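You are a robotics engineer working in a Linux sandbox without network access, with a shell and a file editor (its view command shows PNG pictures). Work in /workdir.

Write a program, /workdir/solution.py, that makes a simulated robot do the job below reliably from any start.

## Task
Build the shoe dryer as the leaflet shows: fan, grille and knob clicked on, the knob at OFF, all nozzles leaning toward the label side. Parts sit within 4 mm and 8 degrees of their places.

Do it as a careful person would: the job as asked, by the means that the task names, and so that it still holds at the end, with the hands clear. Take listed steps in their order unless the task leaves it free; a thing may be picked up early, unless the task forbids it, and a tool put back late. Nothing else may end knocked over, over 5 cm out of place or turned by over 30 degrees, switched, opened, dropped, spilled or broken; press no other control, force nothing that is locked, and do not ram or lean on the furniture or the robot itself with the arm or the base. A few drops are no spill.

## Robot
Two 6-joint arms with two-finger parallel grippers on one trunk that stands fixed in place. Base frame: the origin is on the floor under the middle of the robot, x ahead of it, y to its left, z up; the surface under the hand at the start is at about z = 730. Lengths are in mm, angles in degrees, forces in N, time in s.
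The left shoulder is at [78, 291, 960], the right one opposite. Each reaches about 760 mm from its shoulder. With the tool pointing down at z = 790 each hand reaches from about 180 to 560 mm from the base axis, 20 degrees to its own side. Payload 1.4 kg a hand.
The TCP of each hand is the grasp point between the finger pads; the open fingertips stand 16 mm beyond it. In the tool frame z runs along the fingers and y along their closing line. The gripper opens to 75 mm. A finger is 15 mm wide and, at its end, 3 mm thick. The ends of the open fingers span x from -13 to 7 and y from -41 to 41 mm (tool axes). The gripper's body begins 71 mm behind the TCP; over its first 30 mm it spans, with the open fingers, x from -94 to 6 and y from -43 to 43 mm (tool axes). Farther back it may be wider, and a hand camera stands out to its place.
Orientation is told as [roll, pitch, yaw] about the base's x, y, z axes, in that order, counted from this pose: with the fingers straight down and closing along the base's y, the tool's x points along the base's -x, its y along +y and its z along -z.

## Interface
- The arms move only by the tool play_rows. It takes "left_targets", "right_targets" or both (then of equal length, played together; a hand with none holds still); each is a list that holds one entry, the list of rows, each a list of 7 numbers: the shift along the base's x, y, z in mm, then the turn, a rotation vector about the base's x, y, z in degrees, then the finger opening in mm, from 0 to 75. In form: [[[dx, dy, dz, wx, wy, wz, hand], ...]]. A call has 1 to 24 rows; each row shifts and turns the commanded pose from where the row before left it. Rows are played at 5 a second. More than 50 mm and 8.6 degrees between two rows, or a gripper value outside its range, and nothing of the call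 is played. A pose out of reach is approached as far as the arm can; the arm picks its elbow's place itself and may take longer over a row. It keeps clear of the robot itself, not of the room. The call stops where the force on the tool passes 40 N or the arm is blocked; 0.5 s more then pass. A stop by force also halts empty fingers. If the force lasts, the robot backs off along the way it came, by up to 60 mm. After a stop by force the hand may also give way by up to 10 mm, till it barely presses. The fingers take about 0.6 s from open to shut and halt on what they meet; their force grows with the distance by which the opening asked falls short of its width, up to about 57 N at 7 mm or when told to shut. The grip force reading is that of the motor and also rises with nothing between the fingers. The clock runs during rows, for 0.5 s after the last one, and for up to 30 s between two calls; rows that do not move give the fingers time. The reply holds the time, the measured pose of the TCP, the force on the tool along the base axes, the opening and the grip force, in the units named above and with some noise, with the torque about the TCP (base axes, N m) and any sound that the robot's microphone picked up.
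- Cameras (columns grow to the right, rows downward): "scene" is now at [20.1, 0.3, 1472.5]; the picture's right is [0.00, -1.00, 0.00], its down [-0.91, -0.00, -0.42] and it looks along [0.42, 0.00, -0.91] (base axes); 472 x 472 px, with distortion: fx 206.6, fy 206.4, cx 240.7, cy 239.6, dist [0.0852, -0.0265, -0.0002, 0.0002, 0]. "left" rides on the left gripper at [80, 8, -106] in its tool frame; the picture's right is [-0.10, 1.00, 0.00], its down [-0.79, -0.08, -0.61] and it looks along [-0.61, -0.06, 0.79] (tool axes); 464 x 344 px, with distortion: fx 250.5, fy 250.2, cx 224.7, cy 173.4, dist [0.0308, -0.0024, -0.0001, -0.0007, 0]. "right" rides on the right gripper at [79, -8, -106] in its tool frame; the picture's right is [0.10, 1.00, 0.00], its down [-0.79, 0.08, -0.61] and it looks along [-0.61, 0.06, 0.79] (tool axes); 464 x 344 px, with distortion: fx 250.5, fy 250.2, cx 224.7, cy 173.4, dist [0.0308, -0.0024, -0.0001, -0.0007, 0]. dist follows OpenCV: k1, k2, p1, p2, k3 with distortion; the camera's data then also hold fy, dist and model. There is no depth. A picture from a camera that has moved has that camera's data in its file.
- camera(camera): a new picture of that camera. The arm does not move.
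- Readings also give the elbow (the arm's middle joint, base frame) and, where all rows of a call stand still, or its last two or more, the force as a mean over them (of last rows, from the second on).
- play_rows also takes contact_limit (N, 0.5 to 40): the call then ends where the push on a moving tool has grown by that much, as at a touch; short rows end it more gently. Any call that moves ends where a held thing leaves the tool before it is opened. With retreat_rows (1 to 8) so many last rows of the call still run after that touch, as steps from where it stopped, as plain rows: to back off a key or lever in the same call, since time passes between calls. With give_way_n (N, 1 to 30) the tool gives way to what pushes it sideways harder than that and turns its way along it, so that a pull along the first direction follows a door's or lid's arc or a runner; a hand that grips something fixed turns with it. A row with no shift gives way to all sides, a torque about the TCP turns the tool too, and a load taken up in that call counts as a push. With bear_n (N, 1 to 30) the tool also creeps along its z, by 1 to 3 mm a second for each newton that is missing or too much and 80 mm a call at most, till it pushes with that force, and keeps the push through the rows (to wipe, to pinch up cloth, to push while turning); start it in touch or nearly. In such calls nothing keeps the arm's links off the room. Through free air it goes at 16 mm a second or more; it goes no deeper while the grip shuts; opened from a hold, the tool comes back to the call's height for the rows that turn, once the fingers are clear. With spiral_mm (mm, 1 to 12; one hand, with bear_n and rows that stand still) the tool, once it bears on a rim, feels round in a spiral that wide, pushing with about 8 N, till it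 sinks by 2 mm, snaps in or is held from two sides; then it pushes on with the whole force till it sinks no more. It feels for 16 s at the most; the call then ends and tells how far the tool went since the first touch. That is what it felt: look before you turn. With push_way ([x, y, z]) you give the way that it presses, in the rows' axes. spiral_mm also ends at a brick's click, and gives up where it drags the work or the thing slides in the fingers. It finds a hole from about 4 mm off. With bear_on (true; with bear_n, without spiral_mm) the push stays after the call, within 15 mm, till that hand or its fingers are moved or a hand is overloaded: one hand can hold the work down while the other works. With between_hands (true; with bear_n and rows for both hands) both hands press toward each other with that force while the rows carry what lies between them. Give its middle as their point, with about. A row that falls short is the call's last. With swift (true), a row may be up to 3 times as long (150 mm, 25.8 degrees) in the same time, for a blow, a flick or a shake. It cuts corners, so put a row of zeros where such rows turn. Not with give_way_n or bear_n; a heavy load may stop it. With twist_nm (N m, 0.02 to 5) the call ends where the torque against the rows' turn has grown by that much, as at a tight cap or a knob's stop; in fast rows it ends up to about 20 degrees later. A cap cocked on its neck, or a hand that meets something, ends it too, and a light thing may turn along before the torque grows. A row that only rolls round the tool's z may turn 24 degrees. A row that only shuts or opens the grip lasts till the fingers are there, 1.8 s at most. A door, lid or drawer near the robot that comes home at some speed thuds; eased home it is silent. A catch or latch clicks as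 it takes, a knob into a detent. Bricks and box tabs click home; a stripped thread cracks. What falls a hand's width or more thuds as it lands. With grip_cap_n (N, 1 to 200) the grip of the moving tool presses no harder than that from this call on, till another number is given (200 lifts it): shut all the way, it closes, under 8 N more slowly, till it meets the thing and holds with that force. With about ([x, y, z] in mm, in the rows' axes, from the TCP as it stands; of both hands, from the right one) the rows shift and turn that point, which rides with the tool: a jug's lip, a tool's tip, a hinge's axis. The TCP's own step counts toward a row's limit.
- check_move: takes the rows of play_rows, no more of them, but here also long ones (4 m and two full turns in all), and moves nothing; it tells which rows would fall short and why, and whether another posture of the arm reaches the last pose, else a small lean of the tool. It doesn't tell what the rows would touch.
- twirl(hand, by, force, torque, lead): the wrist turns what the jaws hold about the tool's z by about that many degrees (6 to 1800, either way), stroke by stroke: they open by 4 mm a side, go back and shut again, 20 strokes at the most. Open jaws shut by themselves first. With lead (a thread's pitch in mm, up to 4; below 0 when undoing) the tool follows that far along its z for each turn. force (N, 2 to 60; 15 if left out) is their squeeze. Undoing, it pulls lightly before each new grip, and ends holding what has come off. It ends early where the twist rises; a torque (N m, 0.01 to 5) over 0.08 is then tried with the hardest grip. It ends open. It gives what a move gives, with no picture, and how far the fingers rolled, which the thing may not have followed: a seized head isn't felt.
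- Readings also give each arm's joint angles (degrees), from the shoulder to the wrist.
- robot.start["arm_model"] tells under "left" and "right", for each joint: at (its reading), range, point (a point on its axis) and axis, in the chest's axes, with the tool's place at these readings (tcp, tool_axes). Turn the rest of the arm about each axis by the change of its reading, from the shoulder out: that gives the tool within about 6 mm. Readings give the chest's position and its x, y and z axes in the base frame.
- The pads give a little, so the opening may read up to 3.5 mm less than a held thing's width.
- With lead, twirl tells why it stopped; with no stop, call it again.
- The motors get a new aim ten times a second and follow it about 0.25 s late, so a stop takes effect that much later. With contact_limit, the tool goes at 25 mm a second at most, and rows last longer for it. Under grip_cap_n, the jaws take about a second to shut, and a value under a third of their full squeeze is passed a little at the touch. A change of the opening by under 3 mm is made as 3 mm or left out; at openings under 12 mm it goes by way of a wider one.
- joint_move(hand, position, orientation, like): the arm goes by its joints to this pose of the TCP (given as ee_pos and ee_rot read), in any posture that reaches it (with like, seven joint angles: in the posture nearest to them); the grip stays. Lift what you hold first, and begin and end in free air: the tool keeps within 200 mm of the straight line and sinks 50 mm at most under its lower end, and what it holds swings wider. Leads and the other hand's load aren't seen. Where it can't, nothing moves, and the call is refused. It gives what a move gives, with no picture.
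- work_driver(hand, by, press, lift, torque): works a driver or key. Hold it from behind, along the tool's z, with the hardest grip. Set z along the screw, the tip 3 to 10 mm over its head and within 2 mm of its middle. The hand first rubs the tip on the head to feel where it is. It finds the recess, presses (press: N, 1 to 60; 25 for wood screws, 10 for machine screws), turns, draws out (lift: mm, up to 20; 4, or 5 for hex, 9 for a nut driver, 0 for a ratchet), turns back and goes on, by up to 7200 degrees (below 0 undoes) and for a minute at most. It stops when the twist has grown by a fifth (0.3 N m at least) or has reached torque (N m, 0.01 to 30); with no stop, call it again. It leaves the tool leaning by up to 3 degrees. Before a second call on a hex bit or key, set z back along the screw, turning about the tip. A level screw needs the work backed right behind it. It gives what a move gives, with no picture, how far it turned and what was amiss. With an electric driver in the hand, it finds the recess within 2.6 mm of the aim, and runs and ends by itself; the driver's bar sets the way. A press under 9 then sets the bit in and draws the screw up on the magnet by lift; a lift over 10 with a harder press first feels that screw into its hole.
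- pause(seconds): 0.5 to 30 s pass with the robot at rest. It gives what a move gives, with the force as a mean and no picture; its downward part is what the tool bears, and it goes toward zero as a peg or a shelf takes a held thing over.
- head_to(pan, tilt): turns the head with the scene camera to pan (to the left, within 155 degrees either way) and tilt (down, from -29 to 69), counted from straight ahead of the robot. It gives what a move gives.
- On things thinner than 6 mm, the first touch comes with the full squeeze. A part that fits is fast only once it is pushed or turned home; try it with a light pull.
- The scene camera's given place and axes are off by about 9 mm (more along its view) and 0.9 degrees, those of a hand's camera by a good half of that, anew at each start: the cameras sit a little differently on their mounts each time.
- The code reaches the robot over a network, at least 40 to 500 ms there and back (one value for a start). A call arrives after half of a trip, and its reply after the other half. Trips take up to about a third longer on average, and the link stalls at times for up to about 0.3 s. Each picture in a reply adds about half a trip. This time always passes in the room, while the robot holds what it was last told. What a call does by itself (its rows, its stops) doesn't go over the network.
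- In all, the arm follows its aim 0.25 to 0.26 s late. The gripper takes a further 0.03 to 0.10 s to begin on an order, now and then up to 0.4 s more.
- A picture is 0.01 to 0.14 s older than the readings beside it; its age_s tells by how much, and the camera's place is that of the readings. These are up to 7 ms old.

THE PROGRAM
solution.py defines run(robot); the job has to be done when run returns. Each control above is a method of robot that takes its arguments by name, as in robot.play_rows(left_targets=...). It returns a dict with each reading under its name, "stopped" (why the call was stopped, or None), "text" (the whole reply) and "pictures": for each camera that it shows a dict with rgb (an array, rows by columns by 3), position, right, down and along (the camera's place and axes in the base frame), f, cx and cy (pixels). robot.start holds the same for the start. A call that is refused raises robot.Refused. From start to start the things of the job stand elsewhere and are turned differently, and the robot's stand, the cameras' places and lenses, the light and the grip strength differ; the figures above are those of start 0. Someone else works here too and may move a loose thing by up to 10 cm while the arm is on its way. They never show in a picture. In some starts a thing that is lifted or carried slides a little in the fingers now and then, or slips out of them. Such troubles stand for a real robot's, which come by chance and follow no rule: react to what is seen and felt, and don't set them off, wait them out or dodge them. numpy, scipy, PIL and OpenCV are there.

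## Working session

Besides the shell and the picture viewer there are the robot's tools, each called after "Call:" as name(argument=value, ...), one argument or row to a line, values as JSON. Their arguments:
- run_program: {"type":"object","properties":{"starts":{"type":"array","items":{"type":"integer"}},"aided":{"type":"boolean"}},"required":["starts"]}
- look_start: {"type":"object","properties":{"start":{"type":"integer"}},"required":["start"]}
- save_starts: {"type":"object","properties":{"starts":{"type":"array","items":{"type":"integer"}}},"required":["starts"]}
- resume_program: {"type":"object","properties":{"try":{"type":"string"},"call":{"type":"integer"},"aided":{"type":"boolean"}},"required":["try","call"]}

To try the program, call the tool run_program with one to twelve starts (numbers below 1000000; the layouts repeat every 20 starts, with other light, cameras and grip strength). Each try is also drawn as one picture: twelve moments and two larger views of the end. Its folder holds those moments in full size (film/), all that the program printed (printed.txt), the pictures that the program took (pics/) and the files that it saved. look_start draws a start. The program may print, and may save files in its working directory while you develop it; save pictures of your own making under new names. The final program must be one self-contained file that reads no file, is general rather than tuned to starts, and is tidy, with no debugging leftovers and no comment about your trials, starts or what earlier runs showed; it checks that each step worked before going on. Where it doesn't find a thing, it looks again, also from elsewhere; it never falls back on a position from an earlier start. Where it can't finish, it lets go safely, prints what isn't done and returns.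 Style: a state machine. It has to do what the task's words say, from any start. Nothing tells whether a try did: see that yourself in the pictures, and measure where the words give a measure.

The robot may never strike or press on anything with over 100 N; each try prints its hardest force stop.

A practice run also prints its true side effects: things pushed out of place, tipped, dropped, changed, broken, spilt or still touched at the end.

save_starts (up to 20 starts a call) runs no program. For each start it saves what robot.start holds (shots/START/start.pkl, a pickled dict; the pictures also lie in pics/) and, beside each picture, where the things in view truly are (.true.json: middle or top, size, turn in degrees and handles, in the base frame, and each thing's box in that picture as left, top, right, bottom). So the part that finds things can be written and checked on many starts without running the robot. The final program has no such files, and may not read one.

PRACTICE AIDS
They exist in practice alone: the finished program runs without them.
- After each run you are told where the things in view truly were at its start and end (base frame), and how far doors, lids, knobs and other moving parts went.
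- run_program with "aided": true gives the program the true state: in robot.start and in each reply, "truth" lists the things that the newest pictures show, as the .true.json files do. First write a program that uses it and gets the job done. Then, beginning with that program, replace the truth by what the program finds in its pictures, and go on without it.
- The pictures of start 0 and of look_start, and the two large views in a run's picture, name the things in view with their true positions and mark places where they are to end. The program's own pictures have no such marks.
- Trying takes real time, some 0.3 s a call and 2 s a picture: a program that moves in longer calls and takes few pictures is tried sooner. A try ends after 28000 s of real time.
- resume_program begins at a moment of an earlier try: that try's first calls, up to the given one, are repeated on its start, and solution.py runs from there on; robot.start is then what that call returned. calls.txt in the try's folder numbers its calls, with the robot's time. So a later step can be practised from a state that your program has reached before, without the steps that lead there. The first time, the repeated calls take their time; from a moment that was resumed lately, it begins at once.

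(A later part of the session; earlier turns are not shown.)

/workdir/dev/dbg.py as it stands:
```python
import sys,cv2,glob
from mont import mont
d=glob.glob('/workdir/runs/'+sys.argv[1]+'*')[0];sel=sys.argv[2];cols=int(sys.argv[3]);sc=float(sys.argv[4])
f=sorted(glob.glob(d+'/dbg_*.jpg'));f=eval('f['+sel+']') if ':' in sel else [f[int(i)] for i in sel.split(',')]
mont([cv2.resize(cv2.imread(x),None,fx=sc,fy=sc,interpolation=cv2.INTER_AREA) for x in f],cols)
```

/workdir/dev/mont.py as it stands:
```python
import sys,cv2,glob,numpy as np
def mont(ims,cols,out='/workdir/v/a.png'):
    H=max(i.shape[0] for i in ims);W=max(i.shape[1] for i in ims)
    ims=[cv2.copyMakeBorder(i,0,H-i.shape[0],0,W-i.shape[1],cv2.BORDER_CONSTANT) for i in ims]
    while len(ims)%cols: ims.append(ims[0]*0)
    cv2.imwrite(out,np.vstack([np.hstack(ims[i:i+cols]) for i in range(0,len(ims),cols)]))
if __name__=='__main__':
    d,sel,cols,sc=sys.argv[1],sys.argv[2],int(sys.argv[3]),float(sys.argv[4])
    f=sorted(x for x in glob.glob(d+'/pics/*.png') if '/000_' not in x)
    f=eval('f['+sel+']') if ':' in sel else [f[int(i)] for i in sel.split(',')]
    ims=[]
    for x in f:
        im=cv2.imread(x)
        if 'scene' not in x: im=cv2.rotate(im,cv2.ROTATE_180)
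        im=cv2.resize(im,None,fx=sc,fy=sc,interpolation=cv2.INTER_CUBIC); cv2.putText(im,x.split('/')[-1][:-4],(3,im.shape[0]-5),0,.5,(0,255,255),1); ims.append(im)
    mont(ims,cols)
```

Call:
run_program(
  starts=[22,33,30,26,37,31],
)

```text
start 22: the program ran to its end; ended at 2441 s after 1544 calls; force stops 0; side effects: none; picture: runs/044_start22/film.png
truly, at the start (base frame, mm): white dryer base middle [449.0, 84.0, 775.0], turned 73.0 degrees; blue air filter middle [265.0, -126.0, 747.0], turned 61.0 degrees; short air tube middle [447.0, 337.0, 777.0], turned -154.0 degrees; small orange nozzle middle [299.0, 313.0, 771.0], turned -18.0 degrees; short air tube middle [599.0, -188.0, 743.0], turned -99.0 degrees; small orange nozzle middle [405.0, -185.0, 771.0], turned -16.0 degrees; long air tube middle [562.0, 342.0, 795.0], turned -153.0 degrees; large orange nozzle middle [417.0, 432.0, 780.0], turned -105.0 degrees; long air tube middle [327.0, -444.0, 747.0], turned -2.0 degrees; large orange nozzle middle [479.0, -251.0, 780.0], turned 72.0 degrees; black fan rotor middle [211.0, 104.0, 752.0], turned -7.0 degrees; grey fan grille middle [239.0, 21.0, 749.0], turned 105.0 degrees; black timer knob middle [280.0, -57.0, 748.0], turned -140.0 degrees; brown work board middle [380.0, 70.0, 744.0], turned -90.0 degrees
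truly, at the end (base frame, mm): white dryer base middle [450.0, 83.0, 775.0], turned 73.0 degrees; blue air filter middle [478.0, 41.0, 807.0], turned 93.0 degrees; short air tube middle [521.0, 174.0, 821.0], turned -107.0 degrees; small orange nozzle middle [531.0, 172.0, 876.0], turned 73.0 degrees; short air tube middle [457.0, -32.0, 821.0], turned 71.0 degrees; small orange nozzle middle [467.0, -35.0, 876.0], turned 72.0 degrees; long air tube middle [424.0, 149.0, 849.0], turned -108.0 degrees; large orange nozzle middle [439.0, 145.0, 940.0], turned 72.0 degrees; long air tube middle [390.0, 44.0, 849.0], turned 73.0 degrees; large orange nozzle middle [406.0, 40.0, 940.0], turned 72.0 degrees; grey fan grille middle [477.0, 42.0, 810.0], turned -118.0 degrees; black timer knob middle [503.0, 113.0, 809.0], turned 73.0 degrees
INSERT: the fan cannot be made out in the fingers
PICK: the short tube is not where it was

start 33: the program ran to its end; ended at 1662 s after 1163 calls; force stops 0; side effects: none; picture: runs/044_start33/film.png
truly, at the start (base frame, mm): white dryer base middle [535.0, 20.0, 775.0], turned -90.0 degrees; blue air filter middle [322.0, 147.0, 747.0], turned -35.0 degrees; short air tube middle [698.0, 307.0, 746.0], turned 163.0 degrees; small orange nozzle middle [435.0, 250.0, 775.0], turned -90.0 degrees; short air tube middle [633.0, -219.0, 777.0], turned 106.0 degrees; small orange nozzle middle [512.0, -233.0, 771.0], turned 146.0 degrees; long air tube middle [542.0, 399.0, 805.0], turned 77.0 degrees; large orange nozzle middle [484.0, 456.0, 749.0], turned 168.0 degrees; long air tube middle [582.0, -369.0, 805.0], turned -17.0 degrees; large orange nozzle middle [494.0, -384.0, 780.0], turned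 139.0 degrees; black fan rotor middle [524.0, 264.0, 754.0], turned 116.0 degrees; grey fan grille middle [322.0, -14.0, 749.0], turned 17.0 degrees; black timer knob middle [380.0, -160.0, 748.0], turned -28.0 degrees
truly, at the end (base frame, mm): white dryer base middle [535.0, 20.0, 775.0], turned -90.0 degrees; blue air filter middle [497.0, 53.0, 807.0], turned -117.0 degrees; short air tube middle [494.0, 129.0, 821.0], turned -94.0 degrees; small orange nozzle middle [484.0, 128.0, 876.0], turned -90.0 degrees; short air tube middle [494.0, -88.0, 821.0], turned 90.0 degrees; small orange nozzle middle [483.0, -88.0, 876.0], turned -90.0 degrees; long air tube middle [579.0, 74.0, 849.0], turned 90.0 degrees; large orange nozzle middle [562.0, 73.0, 940.0], turned -89.0 degrees; long air tube middle [579.0, -36.0, 849.0], turned 90.0 degrees; large orange nozzle middle [562.0, -35.0, 940.0], turned -90.0 degrees; grey fan grille middle [496.0, 52.0, 810.0], turned 129.0 degrees; black timer knob middle [493.0, -24.0, 809.0], turned -90.0 degrees
PICK: the fan is not where it was

start 30: the program ran to its end; ended at 1689 s after 1190 calls; force stops 0; side effects: none; picture: runs/044_start30/film.png
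truly, at the start (base frame, mm): white dryer base middle [485.0, -30.0, 775.0], turned -90.0 degrees; blue air filter middle [304.0, 143.0, 747.0], turned 126.0 degrees; short air tube middle [515.0, 224.0, 777.0], turned 49.0 degrees; small orange nozzle middle [378.0, 155.0, 771.0], turned 151.0 degrees; short air tube middle [642.0, -343.0, 746.0], turned -179.0 degrees; small orange nozzle middle [308.0, -266.0, 771.0], turned -147.0 degrees; long air tube middle [543.0, 336.0, 805.0], turned 12.0 degrees; large orange nozzle middle [451.0, 340.0, 780.0], turned 153.0 degrees; long air tube middle [470.0, -297.0, 805.0], turned -169.0 degrees; large orange nozzle middle [345.0, -540.0, 752.0], turned -118.0 degrees; black fan rotor middle [334.0, 47.0, 754.0], turned -134.0 degrees; grey fan grille middle [289.0, -64.0, 749.0], turned 115.0 degrees; black timer knob middle [282.0, -149.0, 748.0], turned 121.0 degrees; brown work board middle [430.0, -30.0, 744.0], turned -90.0 degrees
truly, at the end (base frame, mm): white dryer base middle [485.0, -30.0, 775.0], turned -90.0 degrees; blue air filter middle [448.0, 2.0, 807.0], turned 103.0 degrees; short air tube middle [446.0, 78.0, 821.0], turned -90.0 degrees; small orange nozzle middle [437.0, 78.0, 876.0], turned -90.0 degrees; short air tube middle [446.0, -137.0, 821.0], turned 90.0 degrees; small orange nozzle middle [436.0, -137.0, 876.0], turned -90.0 degrees; long air tube middle [531.0, 24.0, 849.0], turned 89.0 degrees; large orange nozzle middle [514.0, 23.0, 940.0], turned -90.0 degrees; long air tube middle [529.0, -86.0, 849.0], turned -89.0 degrees; large orange nozzle middle [513.0, -86.0, 940.0], turned -90.0 degrees; grey fan grille middle [447.0, 2.0, 810.0], turned 16.0 degrees; black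 timer knob middle [443.0, -74.0, 809.0], turned -89.0 degrees
PICK: the short tube is not where it was
CHECK: the small nozzle does not sit right
PUT_DOWN: the large nozzle is not where it was

start 26: the program ran to its end; ended at 1737 s after 1291 calls; force stops 0; side effects: none; picture: runs/044_start26/film.png
truly, at the start (base frame, mm): white dryer base middle [500.0, 74.0, 775.0], turned -92.0 degrees; blue air filter middle [475.0, 296.0, 747.0], turned 138.0 degrees; short air tube middle [551.0, 454.0, 777.0], turned 0.0 degrees; small orange nozzle middle [380.0, 344.0, 771.0], turned 3.0 degrees; short air tube middle [612.0, -292.0, 767.0], turned -31.0 degrees; small orange nozzle middle [477.0, -125.0, 771.0], turned 111.0 degrees; long air tube middle [520.0, 388.0, 805.0], turned 1.0 degrees; large orange nozzle middle [383.0, 472.0, 780.0], turned -25.0 degrees; long air tube middle [533.0, -336.0, 805.0], turned 20.0 degrees; large orange nozzle middle [371.0, -303.0, 780.0], turned 129.0 degrees; black fan rotor middle [457.0, 463.0, 754.0], turned -126.0 degrees; grey fan grille middle [343.0, 27.0, 749.0], turned -92.0 degrees; black timer knob middle [264.0, -34.0, 743.0], turned -108.0 degrees; brown work board middle [445.0, 75.0, 744.0], turned -92.0 degrees
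truly, at the end (base frame, mm): white dryer base middle [505.0, 72.0, 775.0], turned -92.0 degrees; blue air filter middle [469.0, 105.0, 807.0], turned 103.0 degrees; short air tube middle [469.0, 182.0, 821.0], turned -94.0 degrees; small orange nozzle middle [459.0, 183.0, 876.0], turned -93.0 degrees; short air tube middle [460.0, -34.0, 821.0], turned 88.0 degrees; small orange nozzle middle [449.0, -34.0, 876.0], turned -92.0 degrees; long air tube middle [553.0, 125.0, 849.0], turned -91.0 degrees; large orange nozzle middle [536.0, 127.0, 940.0], turned -93.0 degrees; long air tube middle [548.0, 14.0, 849.0], turned 87.0 degrees; large orange nozzle middle [531.0, 15.0, 940.0], turned -92.0 degrees; grey fan grille middle [468.0, 105.0, 810.0], turned 37.0 degrees; black timer knob middle [461.0, 29.0, 809.0], turned -91.0 degrees
INSERT: the fan cannot be made out in the fingers
INSERT: the part met something

start 37: the program ran to its end; ended at 1994 s after 1405 calls; force stops 0; side effects: none; picture: runs/044_start37/film.png
truly, at the start (base frame, mm): white dryer base middle [535.0, 20.0, 775.0], turned -90.0 degrees; blue air filter middle [356.0, 149.0, 747.0], turned -135.0 degrees; short air tube middle [634.0, 403.0, 777.0], turned 165.0 degrees; small orange nozzle middle [375.0, 255.0, 751.0], turned -72.0 degrees; short air tube middle [706.0, -365.0, 743.0], turned -100.0 degrees; small orange nozzle middle [513.0, -211.0, 771.0], turned 111.0 degrees; long air tube middle [567.0, 394.0, 805.0], turned 178.0 degrees; large orange nozzle middle [386.0, 335.0, 780.0], turned -90.0 degrees; long air tube middle [522.0, -278.0, 805.0], turned 48.0 degrees; large orange nozzle middle [460.0, -501.0, 752.0], turned 118.0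 degrees; black fan rotor middle [308.0, 38.0, 751.0], turned 120.0 degrees; grey fan grille middle [349.0, -81.0, 749.0], turned -90.0 degrees; black timer knob middle [305.0, -165.0, 743.0], turned -95.0 degrees; brown work board middle [480.0, 20.0, 744.0], turned -90.0 degrees
truly, at the end (base frame, mm): white dryer base middle [535.0, 20.0, 775.0], turned -90.0 degrees; blue air filter middle [497.0, 52.0, 807.0], turned -173.0 degrees; short air tube middle [495.0, 127.0, 821.0], turned 91.0 degrees; small orange nozzle middle [485.0, 127.0, 876.0], turned -90.0 degrees; short air tube middle [495.0, -88.0, 821.0], turned -90.0 degrees; small orange nozzle middle [485.0, -87.0, 876.0], turned -91.0 degrees; long air tube middle [580.0, 75.0, 849.0], turned 88.0 degrees; large orange nozzle middle [562.0, 75.0, 940.0], turned -90.0 degrees; long air tube middle [581.0, -35.0, 849.0], turned 89.0 degrees; large orange nozzle middle [565.0, -34.0, 940.0], turned -90.0 degrees; grey fan grille middle [497.0, 52.0, 810.0], turned 79.0 degrees; black timer knob middle [493.0, -24.0, 809.0], turned -91.0 degrees
INSERT: the fan cannot be made out in the fingers
INSERT: the fan cannot be made out in the fingers
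PICK: the small nozzle is not where it was

start 31: the program ran to its end; ended at 1519 s after 1110 calls; force stops 0; side effects: none; picture: runs/044_start31/film.png
truly, at the start (base frame, mm): white dryer base middle [485.0, -80.0, 775.0], turned -90.0 degrees; blue air filter middle [290.0, -41.0, 747.0], turned 175.0 degrees; short air tube middle [511.0, 158.0, 777.0], turned 15.0 degrees; small orange nozzle middle [444.0, 215.0, 771.0], turned -12.0 degrees; short air tube middle [606.0, -441.0, 767.0], turned 87.0 degrees; small orange nozzle middle [465.0, -299.0, 751.0], turned 66.0 degrees; long air tube middle [588.0, 167.0, 805.0], turned -92.0 degrees; large orange nozzle middle [409.0, 340.0, 770.0], turned 29.0 degrees; long air tube middle [487.0, -489.0, 805.0], turned -13.0 degrees; large orange nozzle middle [482.0, -375.0, 754.0], turned 98.0 degrees; black fan rotor middle [273.0, 87.0, 754.0], turned -137.0 degrees; grey fan grille middle [330.0, -132.0, 749.0], turned -90.0 degrees; black timer knob middle [330.0, -207.0, 748.0], turned -140.0 degrees; brown work board middle [430.0, -80.0, 744.0], turned -90.0 degrees
truly, at the end (base frame, mm): white dryer base middle [485.0, -80.0, 775.0], turned -90.0 degrees; blue air filter middle [447.0, -47.0, 807.0], turned -144.0 degrees; short air tube middle [444.0, 28.0, 821.0], turned -91.0 degrees; small orange nozzle middle [434.0, 29.0, 876.0], turned -90.0 degrees; short air tube middle [445.0, -188.0, 821.0], turned 85.0 degrees; small orange nozzle middle [435.0, -188.0, 876.0], turned -91.0 degrees; long air tube middle [529.0, -25.0, 849.0], turned -93.0 degrees; large orange nozzle middle [513.0, -25.0, 940.0], turned -90.0 degrees; long air tube middle [530.0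, -134.0, 849.0], turned 91.0 degrees; large orange nozzle middle [513.0, -134.0, 940.0], turned -91.0 degrees; grey fan grille middle [447.0, -48.0, 810.0], turned 158.0 degrees; black timer knob middle [443.0, -124.0, 809.0], turned -90.0 degrees
```

```bash
cd /workdir; cat dev/resume.txt dev/experiment.txt; for s in 22 26 37; do echo == $s; grep -n -B9 "cannot be made out" runs/044_start$s/log.txt | grep -v creep | cut -c1-170; grep -n "hold \[" runs/044_start$s/log.txt | head -8 | cut -c1-150; grep -n "not held" runs/044_start$s/log.txt; done
```

```text
== 22
332:INSERT: the fan cannot be made out in the fingers
39:    hold [(4, 39), (12, 38), (14, 36), (17, 38)] [-0.9  0.1  3.8 -0.5 -0.1 -0.1] -0.07
43:    hold [(19, 47), (19, 46), (20, 46)] [-0.5  0.1  0.8 -0.5  0.1 -0.2] -0.06
110:    hold [(11, 46), (10, 47), (10, 48), (19, 54)] [ 0.   0.1 -0.2 -0.3  0.1 -0.1] 0.08
169:    hold [(12, 46), (12, 45), (8, 45), (16, 63)] [ 0.2 -0.  -0.4  0.  -0.2  0. ] 0.06
226:    hold [(24, 46), (24, 48), (16, 48)] [ 0.7  0.2 -1.  -0.9  0.1 -0.4] 0.42
307:    hold [(2, 45), (3, 45), (6, 54), (29, 78)] [-6.6 -0.1 -2.1 -1.6 22.9 -0.7] 0.01
312:    hold [(-14, 30), (-9, 25), (-1, 7), (1, 7)] [  4.2  -0.5   9.1   3.3 -23.1   1. ] 0.0
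360:    hold [(26, 32), (27, 31)] [-0.7  0.2  0.  -0.8 -1.9  0.3] -0.24
313:    shot 025 not held
== 26
162:INSERT: the fan cannot be made out in the fingers
38:    hold [(1, 30), (2, 30), (8, 30), (17, 29)] [-3.7 -0.   2.6  0.9  2.2  1.8] -0.03
42:    hold [(7, 30), (7, 30), (6, 29), (8, 29)] [ 0.  -0.   0.1  0.1 -0.  -0. ] -0.05
142:    hold [(-3, 30), (-2, 16), (-2, 31), (-1, 14)] [-0.  -0.  -0.   0.1  0.  -0. ] -0.01
188:    hold [(16, 27), (18, 29)] [-0.7 -0.  -0.5  0.3 -1.2 -0.2] -0.07
192:    hold [(5, 28), (5, 28), (5, 28), (10, 29)] [-0.2  0.  -0.3 -0.  -0.   0. ] -0.04
265:    hold [(64, 80), (64, 80)] [-0.5 -0.  -0.2 -0.2  1.   0.2] 0.06
269:    hold [(64, 79), (65, 80)] [-0.   0.   0.3  0.   0.7  0. ] 0.08
354:    hold [(76, 108), (76, 108)] [ 0.1  0.   0.3 -0.1 -0.1 -0. ] -0.11
143:    shot 011 not held
== 37
114:INSERT: the fan cannot be made out in the fingers
--
224:INSERT: the fan cannot be made out in the fingers
41:    hold [(23, 28), (22, 28)] [-0.9 -0.1 -0.8 -0.6 -0.5  0.2] -0.05
45:    hold [(12, 29), (13, 29), (14, 29)] [-0.1  0.  -0.  -0.2 -0.2  0.1] -0.12
91:    hold [(-1, 29), (0, 19), (3, 27), (10, 29)] [-4.1 -0.2  4.3  1.8 11.1  2.9] -0.05
96:    hold [(2, 27), (2, 27), (-3, 28), (3, 17)] [-0.2  0.  -0.2 -0.1 -0.1  0.1] -0.01
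140:    hold [(18, 29), (18, 29)] [-0.8 -0.1 -0.4 -0.2 -1.5  0. ] -0.17
144:    hold [(8, 28), (7, 28), (8, 28), (12, 29)] [-0.1 -0.  -0.   0.  -0.1 -0. ] -0.12
202:    hold [(-6, 28), (-4, 13), (-1, 28), (2, 28)] [ 0.1  0.   0.3 -0.1 -0.   0. ] -0.05
250:    hold [(25, 28)] [-0.7 -0.  -0.4 -0.1 -0.5 -0. ] -0.17
97:    shot 006 not held
203:    shot 014 not held
```

```bash
cd /workdir; sed -n 42,143p runs/044_start26/log.txt | grep -v "creep\|order" | cut -c1-150; python3 dev/dbg.py 044_start26 2,3,9,10,11 3 0.55; cp v/a.png v/b.png; python3 dev/dbg.py 044_start37 2,5,6,10,13,14 3 0.55; python3 -c "
import cv2,numpy as np
a,b=cv2.imread('v/b.png'),cv2.imread('v/a.png');cv2.imwrite('v/a.png',np.vstack([a,b]))"
```

```text
    hold [(7, 30), (7, 30), (6, 29), (8, 29)] [ 0.  -0.   0.1  0.1 -0.  -0. ] -0.05
    base [(True, 'base', 282, 0.88, 2.43, 3.08)]
    seen 279 0.89 [ 0.  -0.2 -0.2  0.1  0.   0. ]
    shot 002 hover
    seen 305 0.76 [ 0.5  0.9 -0.3  0.  -0.1  0.1]
    shot 003 hover
    servo [-0.4 -1.2 35.3]
    seen 305 0.77 [ 0.9  1.5 -0.4  0.  -0.1  0.2]
    shot 004 hover
    servo [-0.5 -0.9 35. ]
    seen 310 0.77 [ 1.   1.5 -0.3  0.  -0.1  0.2]
    shot 005 hover
    servo [-0.1 -0.1 35.1]
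    seen 298 0.81 [ 0.8  1.1 -0.2  0.  -0.1  0.2]
    shot 006 hover
    servo [ 0.9 -0.  16.6]
    seen 301 0.79 [ 0.6  1.8 -0.2  0.  -0.   0.2]
    shot 007 hover
    servo [ 0.6 -0.5 18.4]
    seen 300 0.79 [ 0.9  2.2 -0.1  0.1 -0.   0.2]
    shot 008 hover
    servo [-0.3 -1.1 18.1]
    seen 297 0.78 [ 1.2  2.7 -0.5  0.2 -0.1  0.2]
    shot 009 hover
    servo [-0.6 -1.1 18.8]
    seen 299 0.79 [ 1.1  2.8 -0.8  0.2 -0.1  0.2]
    shot 010 hover
    servo [ 1.  -0.1 18. ]
      stir 1.0 [-0.5 -0.8 13.5] [ 0.7 -3.  -0.4]
      stir 1.4 [-0.3 -0.2 14.1] [ 1.2 -3.1  0.8]
   try (0, 0) False [-1.8 -0.1 12.6] 5.0
    hold [(-3, 30), (-2, 16), (-2, 31), (-1, 14)] [-0.  -0.  -0.   0.1  0.  -0. ] -0.01
    shot 011 not held
```

View /workdir/v/a.png

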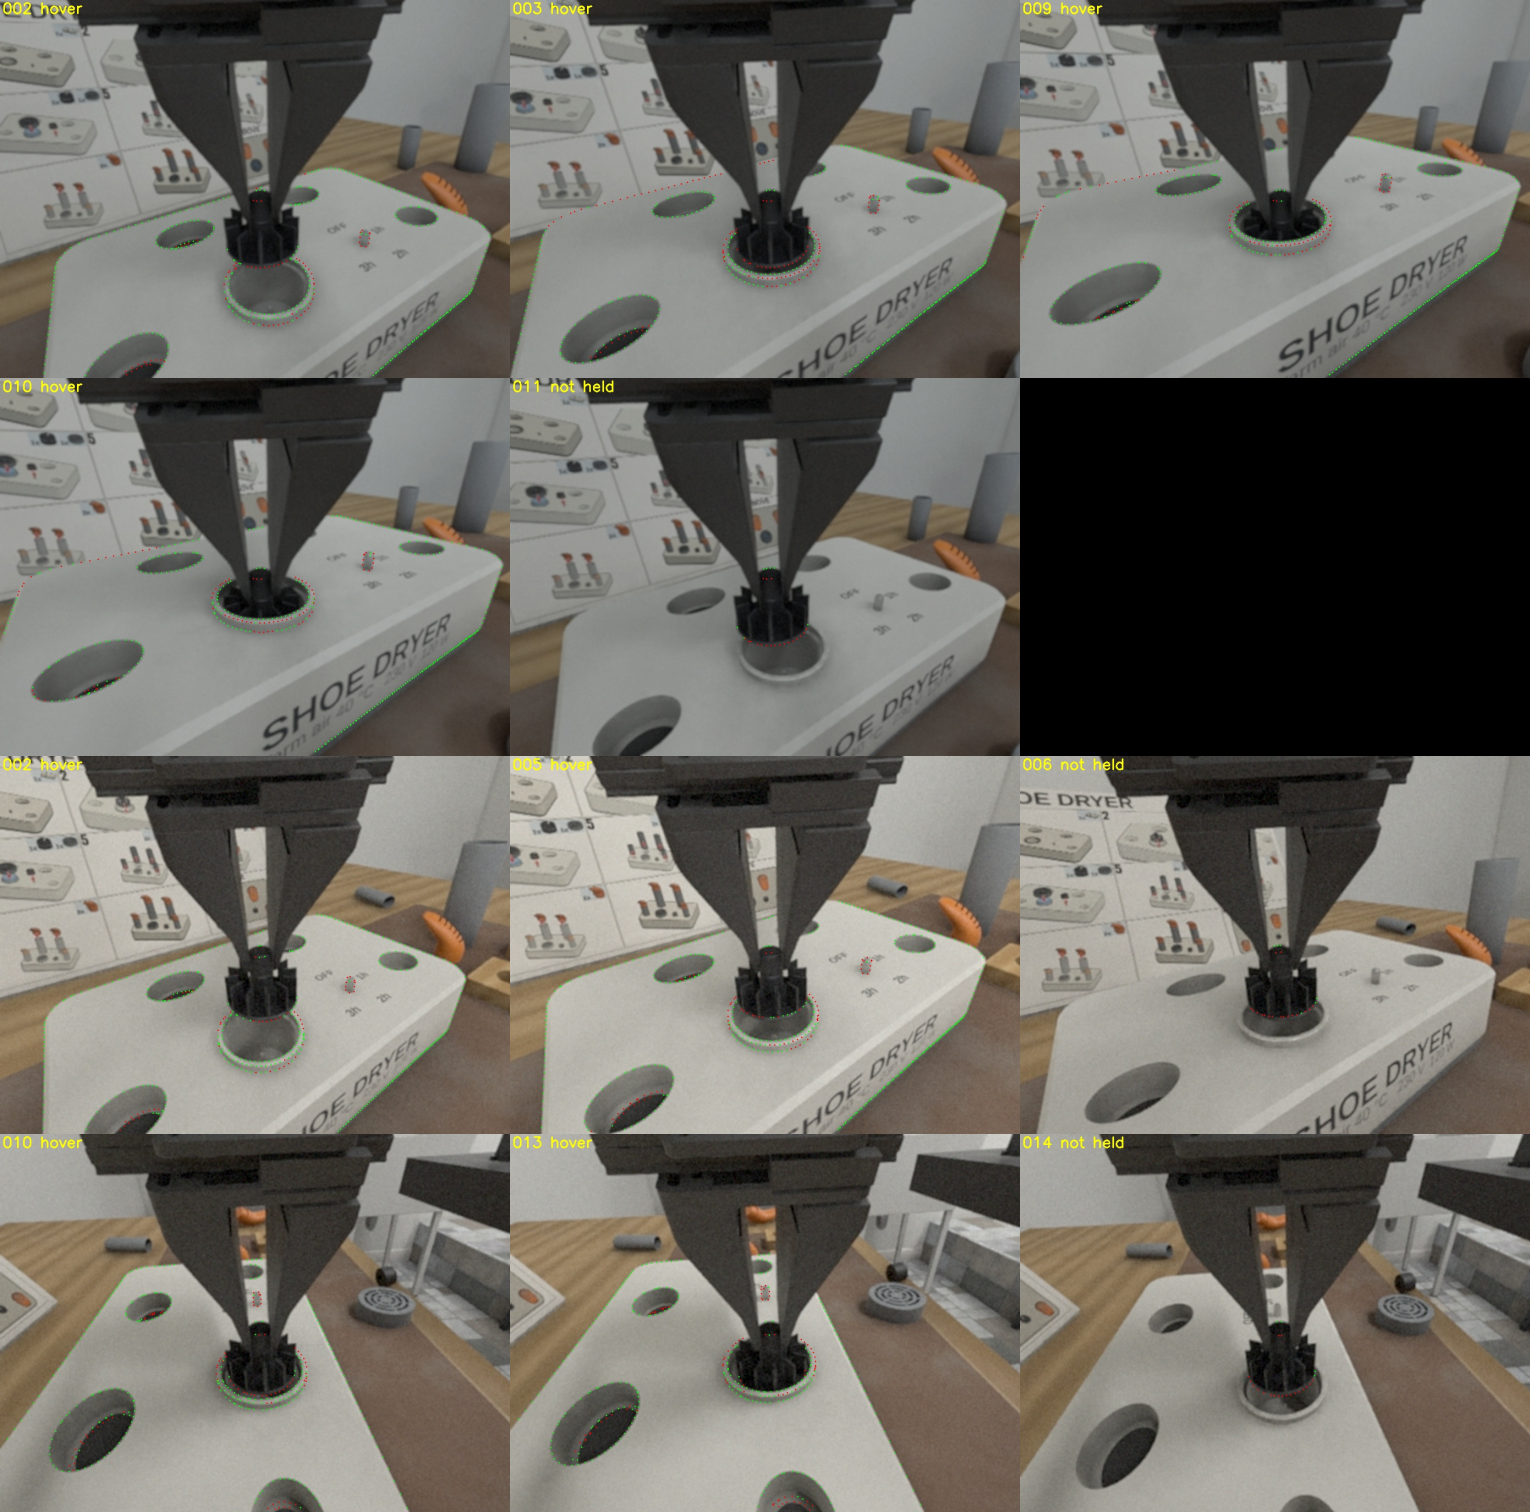

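```bash
cd /workdir && wc -l src/*.py && grep -n "def see_hold" -A95 src/i_eyes.py
```

```text
   180 src/a_geometry.py
   133 src/b_mesh.py
   124 src/c_fixtures.py
   292 src/d_vision.py
   221 src/e_rig.py
   274 src/f_parts.py
   143 src/g_world.py
   255 src/h_arm.py
   247 src/i_eyes.py
   188 src/i_find.py
   172 src/j_plan.py
   279 src/k_hands.py
   282 src/l_job.py
   144 src/z_dev.py
  2934 total
98:    def see_hold(self, arm, *doubt, spin=0.0):
99-        """Fits the held part anew in a picture of its hand; returns that picture, or None if nothing fits.
100-
101-        The doubt is along and about the tool's axes, the spin about the part's own. A part may also have
102-        slid down between the pads, or swung; such a pose must be clearly the better one.
103-        """
104-        picture, hold = self.shoot(arm.side), arm.held
105-        kind, back, masked = hold.part.kind, inv(self.rig.mount[arm.side]), copy.copy(picture)
106-        own = picture.cover(back @ hold.T, [hull.verts for hull in kind.hulls], grow=4)
107-        masked.blind = picture.blind | (picture.cover(inv(picture.T) @ self.rig.place("base"), HOLES, grow=2) > own)
108-        views, pads, down = [(masked, back, (), 0.01)], move(inv(hold.T), (0, 0, 9)), -arm.tool[2, :3] * (1, 0, 1)
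109-        sliding = np.r_[2.0 * down @ hold.T[:3, :3], 0, 0, 0]
110-        near = spread_in_room(hold.T, pads, *doubt) + spread(0, 0, 0, 0, 0, spin) + np.outer(sliding, sliding)
111-        fit_from = functools.partial(Fit, views, kind.meshes, rough=scant(masked, kind.meshes, back @ hold.T))
112-        fit = fit_from(hold.T, near)
113-        merit, count = fit.merit(kind.meshes[0])
114-        log = [(round(float(merit)), round(float(count)))]  # DEV
115-        for enough, margin, slide, turn, tries in ((0.85, 0.06, 0, 1, 0), (0.6, 0.15, 2.5, 9, 24), (0.4, 0.2, 7, 32, 96)):
116-            if merit < enough * count:
117-                slid = shifted(hold.first if tries else hold.T, np.arange(0, 14, 2)[:, None] * down)
118-                wide = near + spread_in_room(hold.T, pads, slide, 0, slide, turn / 8, turn, turn / 8) + spread(0, 0, 0, 0, 0, turn / 2)
119-                starts = slid[self.rng.integers(5, size=tries)] @ twist(self.rng.multivariate_normal(np.zeros(6), wide / 2, tries, method="eigh"))
120-                outlined = [inv(back) @ search_pose(masked, kind.meshes, back @ slid[2], wide, self.rng) for _ in range(tries // 24)]
121-                fits = [fit_from(start, wide, prior=slid[2] if tries else start) for start in (*slid, *starts, *outlined)]
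122-                merits = np.array([other.merit(kind.meshes[0]) for other in fits])
123-                best = merits[:, 0].argmax()
124-                log.append((round(float(merits[best, 0])), round(float(merits[best, 1]))))  # DEV
125-                if merits[best, 0] > merit + 3 + margin * count:
126-                    fit, (merit, count) = fits[best], merits[best]
127-        print('    hold', log, step_between(hold.T @ pose(p=pads), fit.T @ pose(p=pads)).round(1), round(fit.matches[0][2], 2), file=LOG)  # DEV
128-        if merit < 0.08 * count:
129-            show(picture, [(kind.meshes, back @ fit.T)], 'not held')  # DEV
130-            return None
131-        hold.T = fit.T
132-        if kind is KNOB:
133-            hold.T = inv(picture.T @ back) @ with_line(picture.T @ back @ fit.T, [picture])[0]
134-        return picture
135-
136-    def miss_parts(self, picture, more=(), loose=True):
137-        """Loses the parts that a picture should show and does not; the fan cannot be told from its dark well."""
138-        for part in self.world.parts:
139-            if part.T is not None and (part.kind is not FAN if part.seat else loose):
140-                shown, share = coverage(picture, part.kind, part.T, [*self.screens(picture, [part]), *more])
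141-                if shown > 0.6 and share < 0.3 or (part.seat and part.kind is FILTER and shown > 0.2 and share < 0.1):
142-                    print('  gone', part.kind.name, picture.camera, round(shown, 2), round(share, 2))  # DEV
143-                    show(picture, [(part.kind.meshes, inv(picture.T) @ part.T)], 'gone')  # DEV
144-                    part.lose()
145-
146-    def orient_knob(self, knob, pictures):
147-        """Finds which end of the knob bears the line, and where it points; an unseen line is on the lower end."""
148-        ends = sorted((knob.T, knob.T @ pose(rx(180), KNOB.height * UP)), key=lambda T: -T[2, 2])
149-        for looked_at in (None, *(end for end in ends if end[2, 2] > -0.5)):
150-            for side in sorted(SIDE, key=lambda side: -SIDE[side] * knob.centre[1]) if looked_at is not None else ():
151-                self.arms[OTHER[side]].park()
152-                if self.arms[side].go_view(knob.centre, (200, 400), lambda _, cameras: norm(cameras[:, :3, 3] - knob.centre) / 10
153-                                           + angle_between(cameras[:, :3, 3] - knob.centre, looked_at[:3, 2]), (25, 88), [knob, "board"]):
154-                    pictures = [*pictures, self.shoot(side)]
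155-                    self.learn(pictures[-1])
156-                    break
157-            T, contrast = max((with_line(end, pictures) for end in ends), key=lambda reading: reading[1])
158-            if contrast > LINE_CONTRAST:
159-                knob.T = T
160-                return
161-        knob.T = ends[1]
162-
163-    def find_base(self, picture):
164-        """Finds the base anew in a picture of the scene camera, unless it turns out to be where it was."""
165-        state, doubt = self.rig.state.copy(), self.rig.doubt.copy()
166-        self.rig.put("base", search_base(picture, self.rig.level))
167-        self.world.carry_fitted()
168-        if not self.learn(picture, ["base"])["base"]:
169-            self.rig.state, self.rig.doubt = state, doubt
170-            self.world.carry_fitted()
171-
172-    def scan(self, targets, wanted=3):
173-        """Near pictures that show each target from several directions."""
174-        pictures, ways = [], [[] for _ in targets]
175-
176-        def novelty(i, eyes):
177-            return np.min([*(angle_between(eyes - targets[i], way) for way in ways[i]), np.full(len(eyes), 50)], 0)
178-
179-        def cost(postures, cameras):
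180-            eyes, points = cameras[:, :3, 3], move(inv(cameras), targets)
181-            x, y = points[..., 0] / points[..., 2], points[..., 1] / points[..., 2]
182-            worth = ((abs(x) < 0.65) & (abs(y + 0.28) < 0.25) & (points[..., 2] > 0)) * ramp(norm(points), 430, 230)
183-            gain = sum(worth[:, i] * novelty(i, eyes) * (1 + (i == index)) for i in range(len(targets)) if len(ways[i]) < wanted)
184-            return 0.05 * norm(postures - arm.joints) - gain
185-
186-        for index in np.argsort(-targets[:, 1]):
187-            sides = sorted(SIDE, key=lambda side: -SIDE[side] * targets[index, 1])
188-            for _ in range(wanted):
189-                for arm in map(self.arms.get, sides if len(ways[index]) < wanted else ()):
190-                    self.arms[OTHER[arm.side]].park()
191-                    if arm.go_view(targets[index], (200, 420), cost, (38, 88), ["board"]):
192-                        picture = self.shoot(arm.side)
193-                        self.learn(picture)
```

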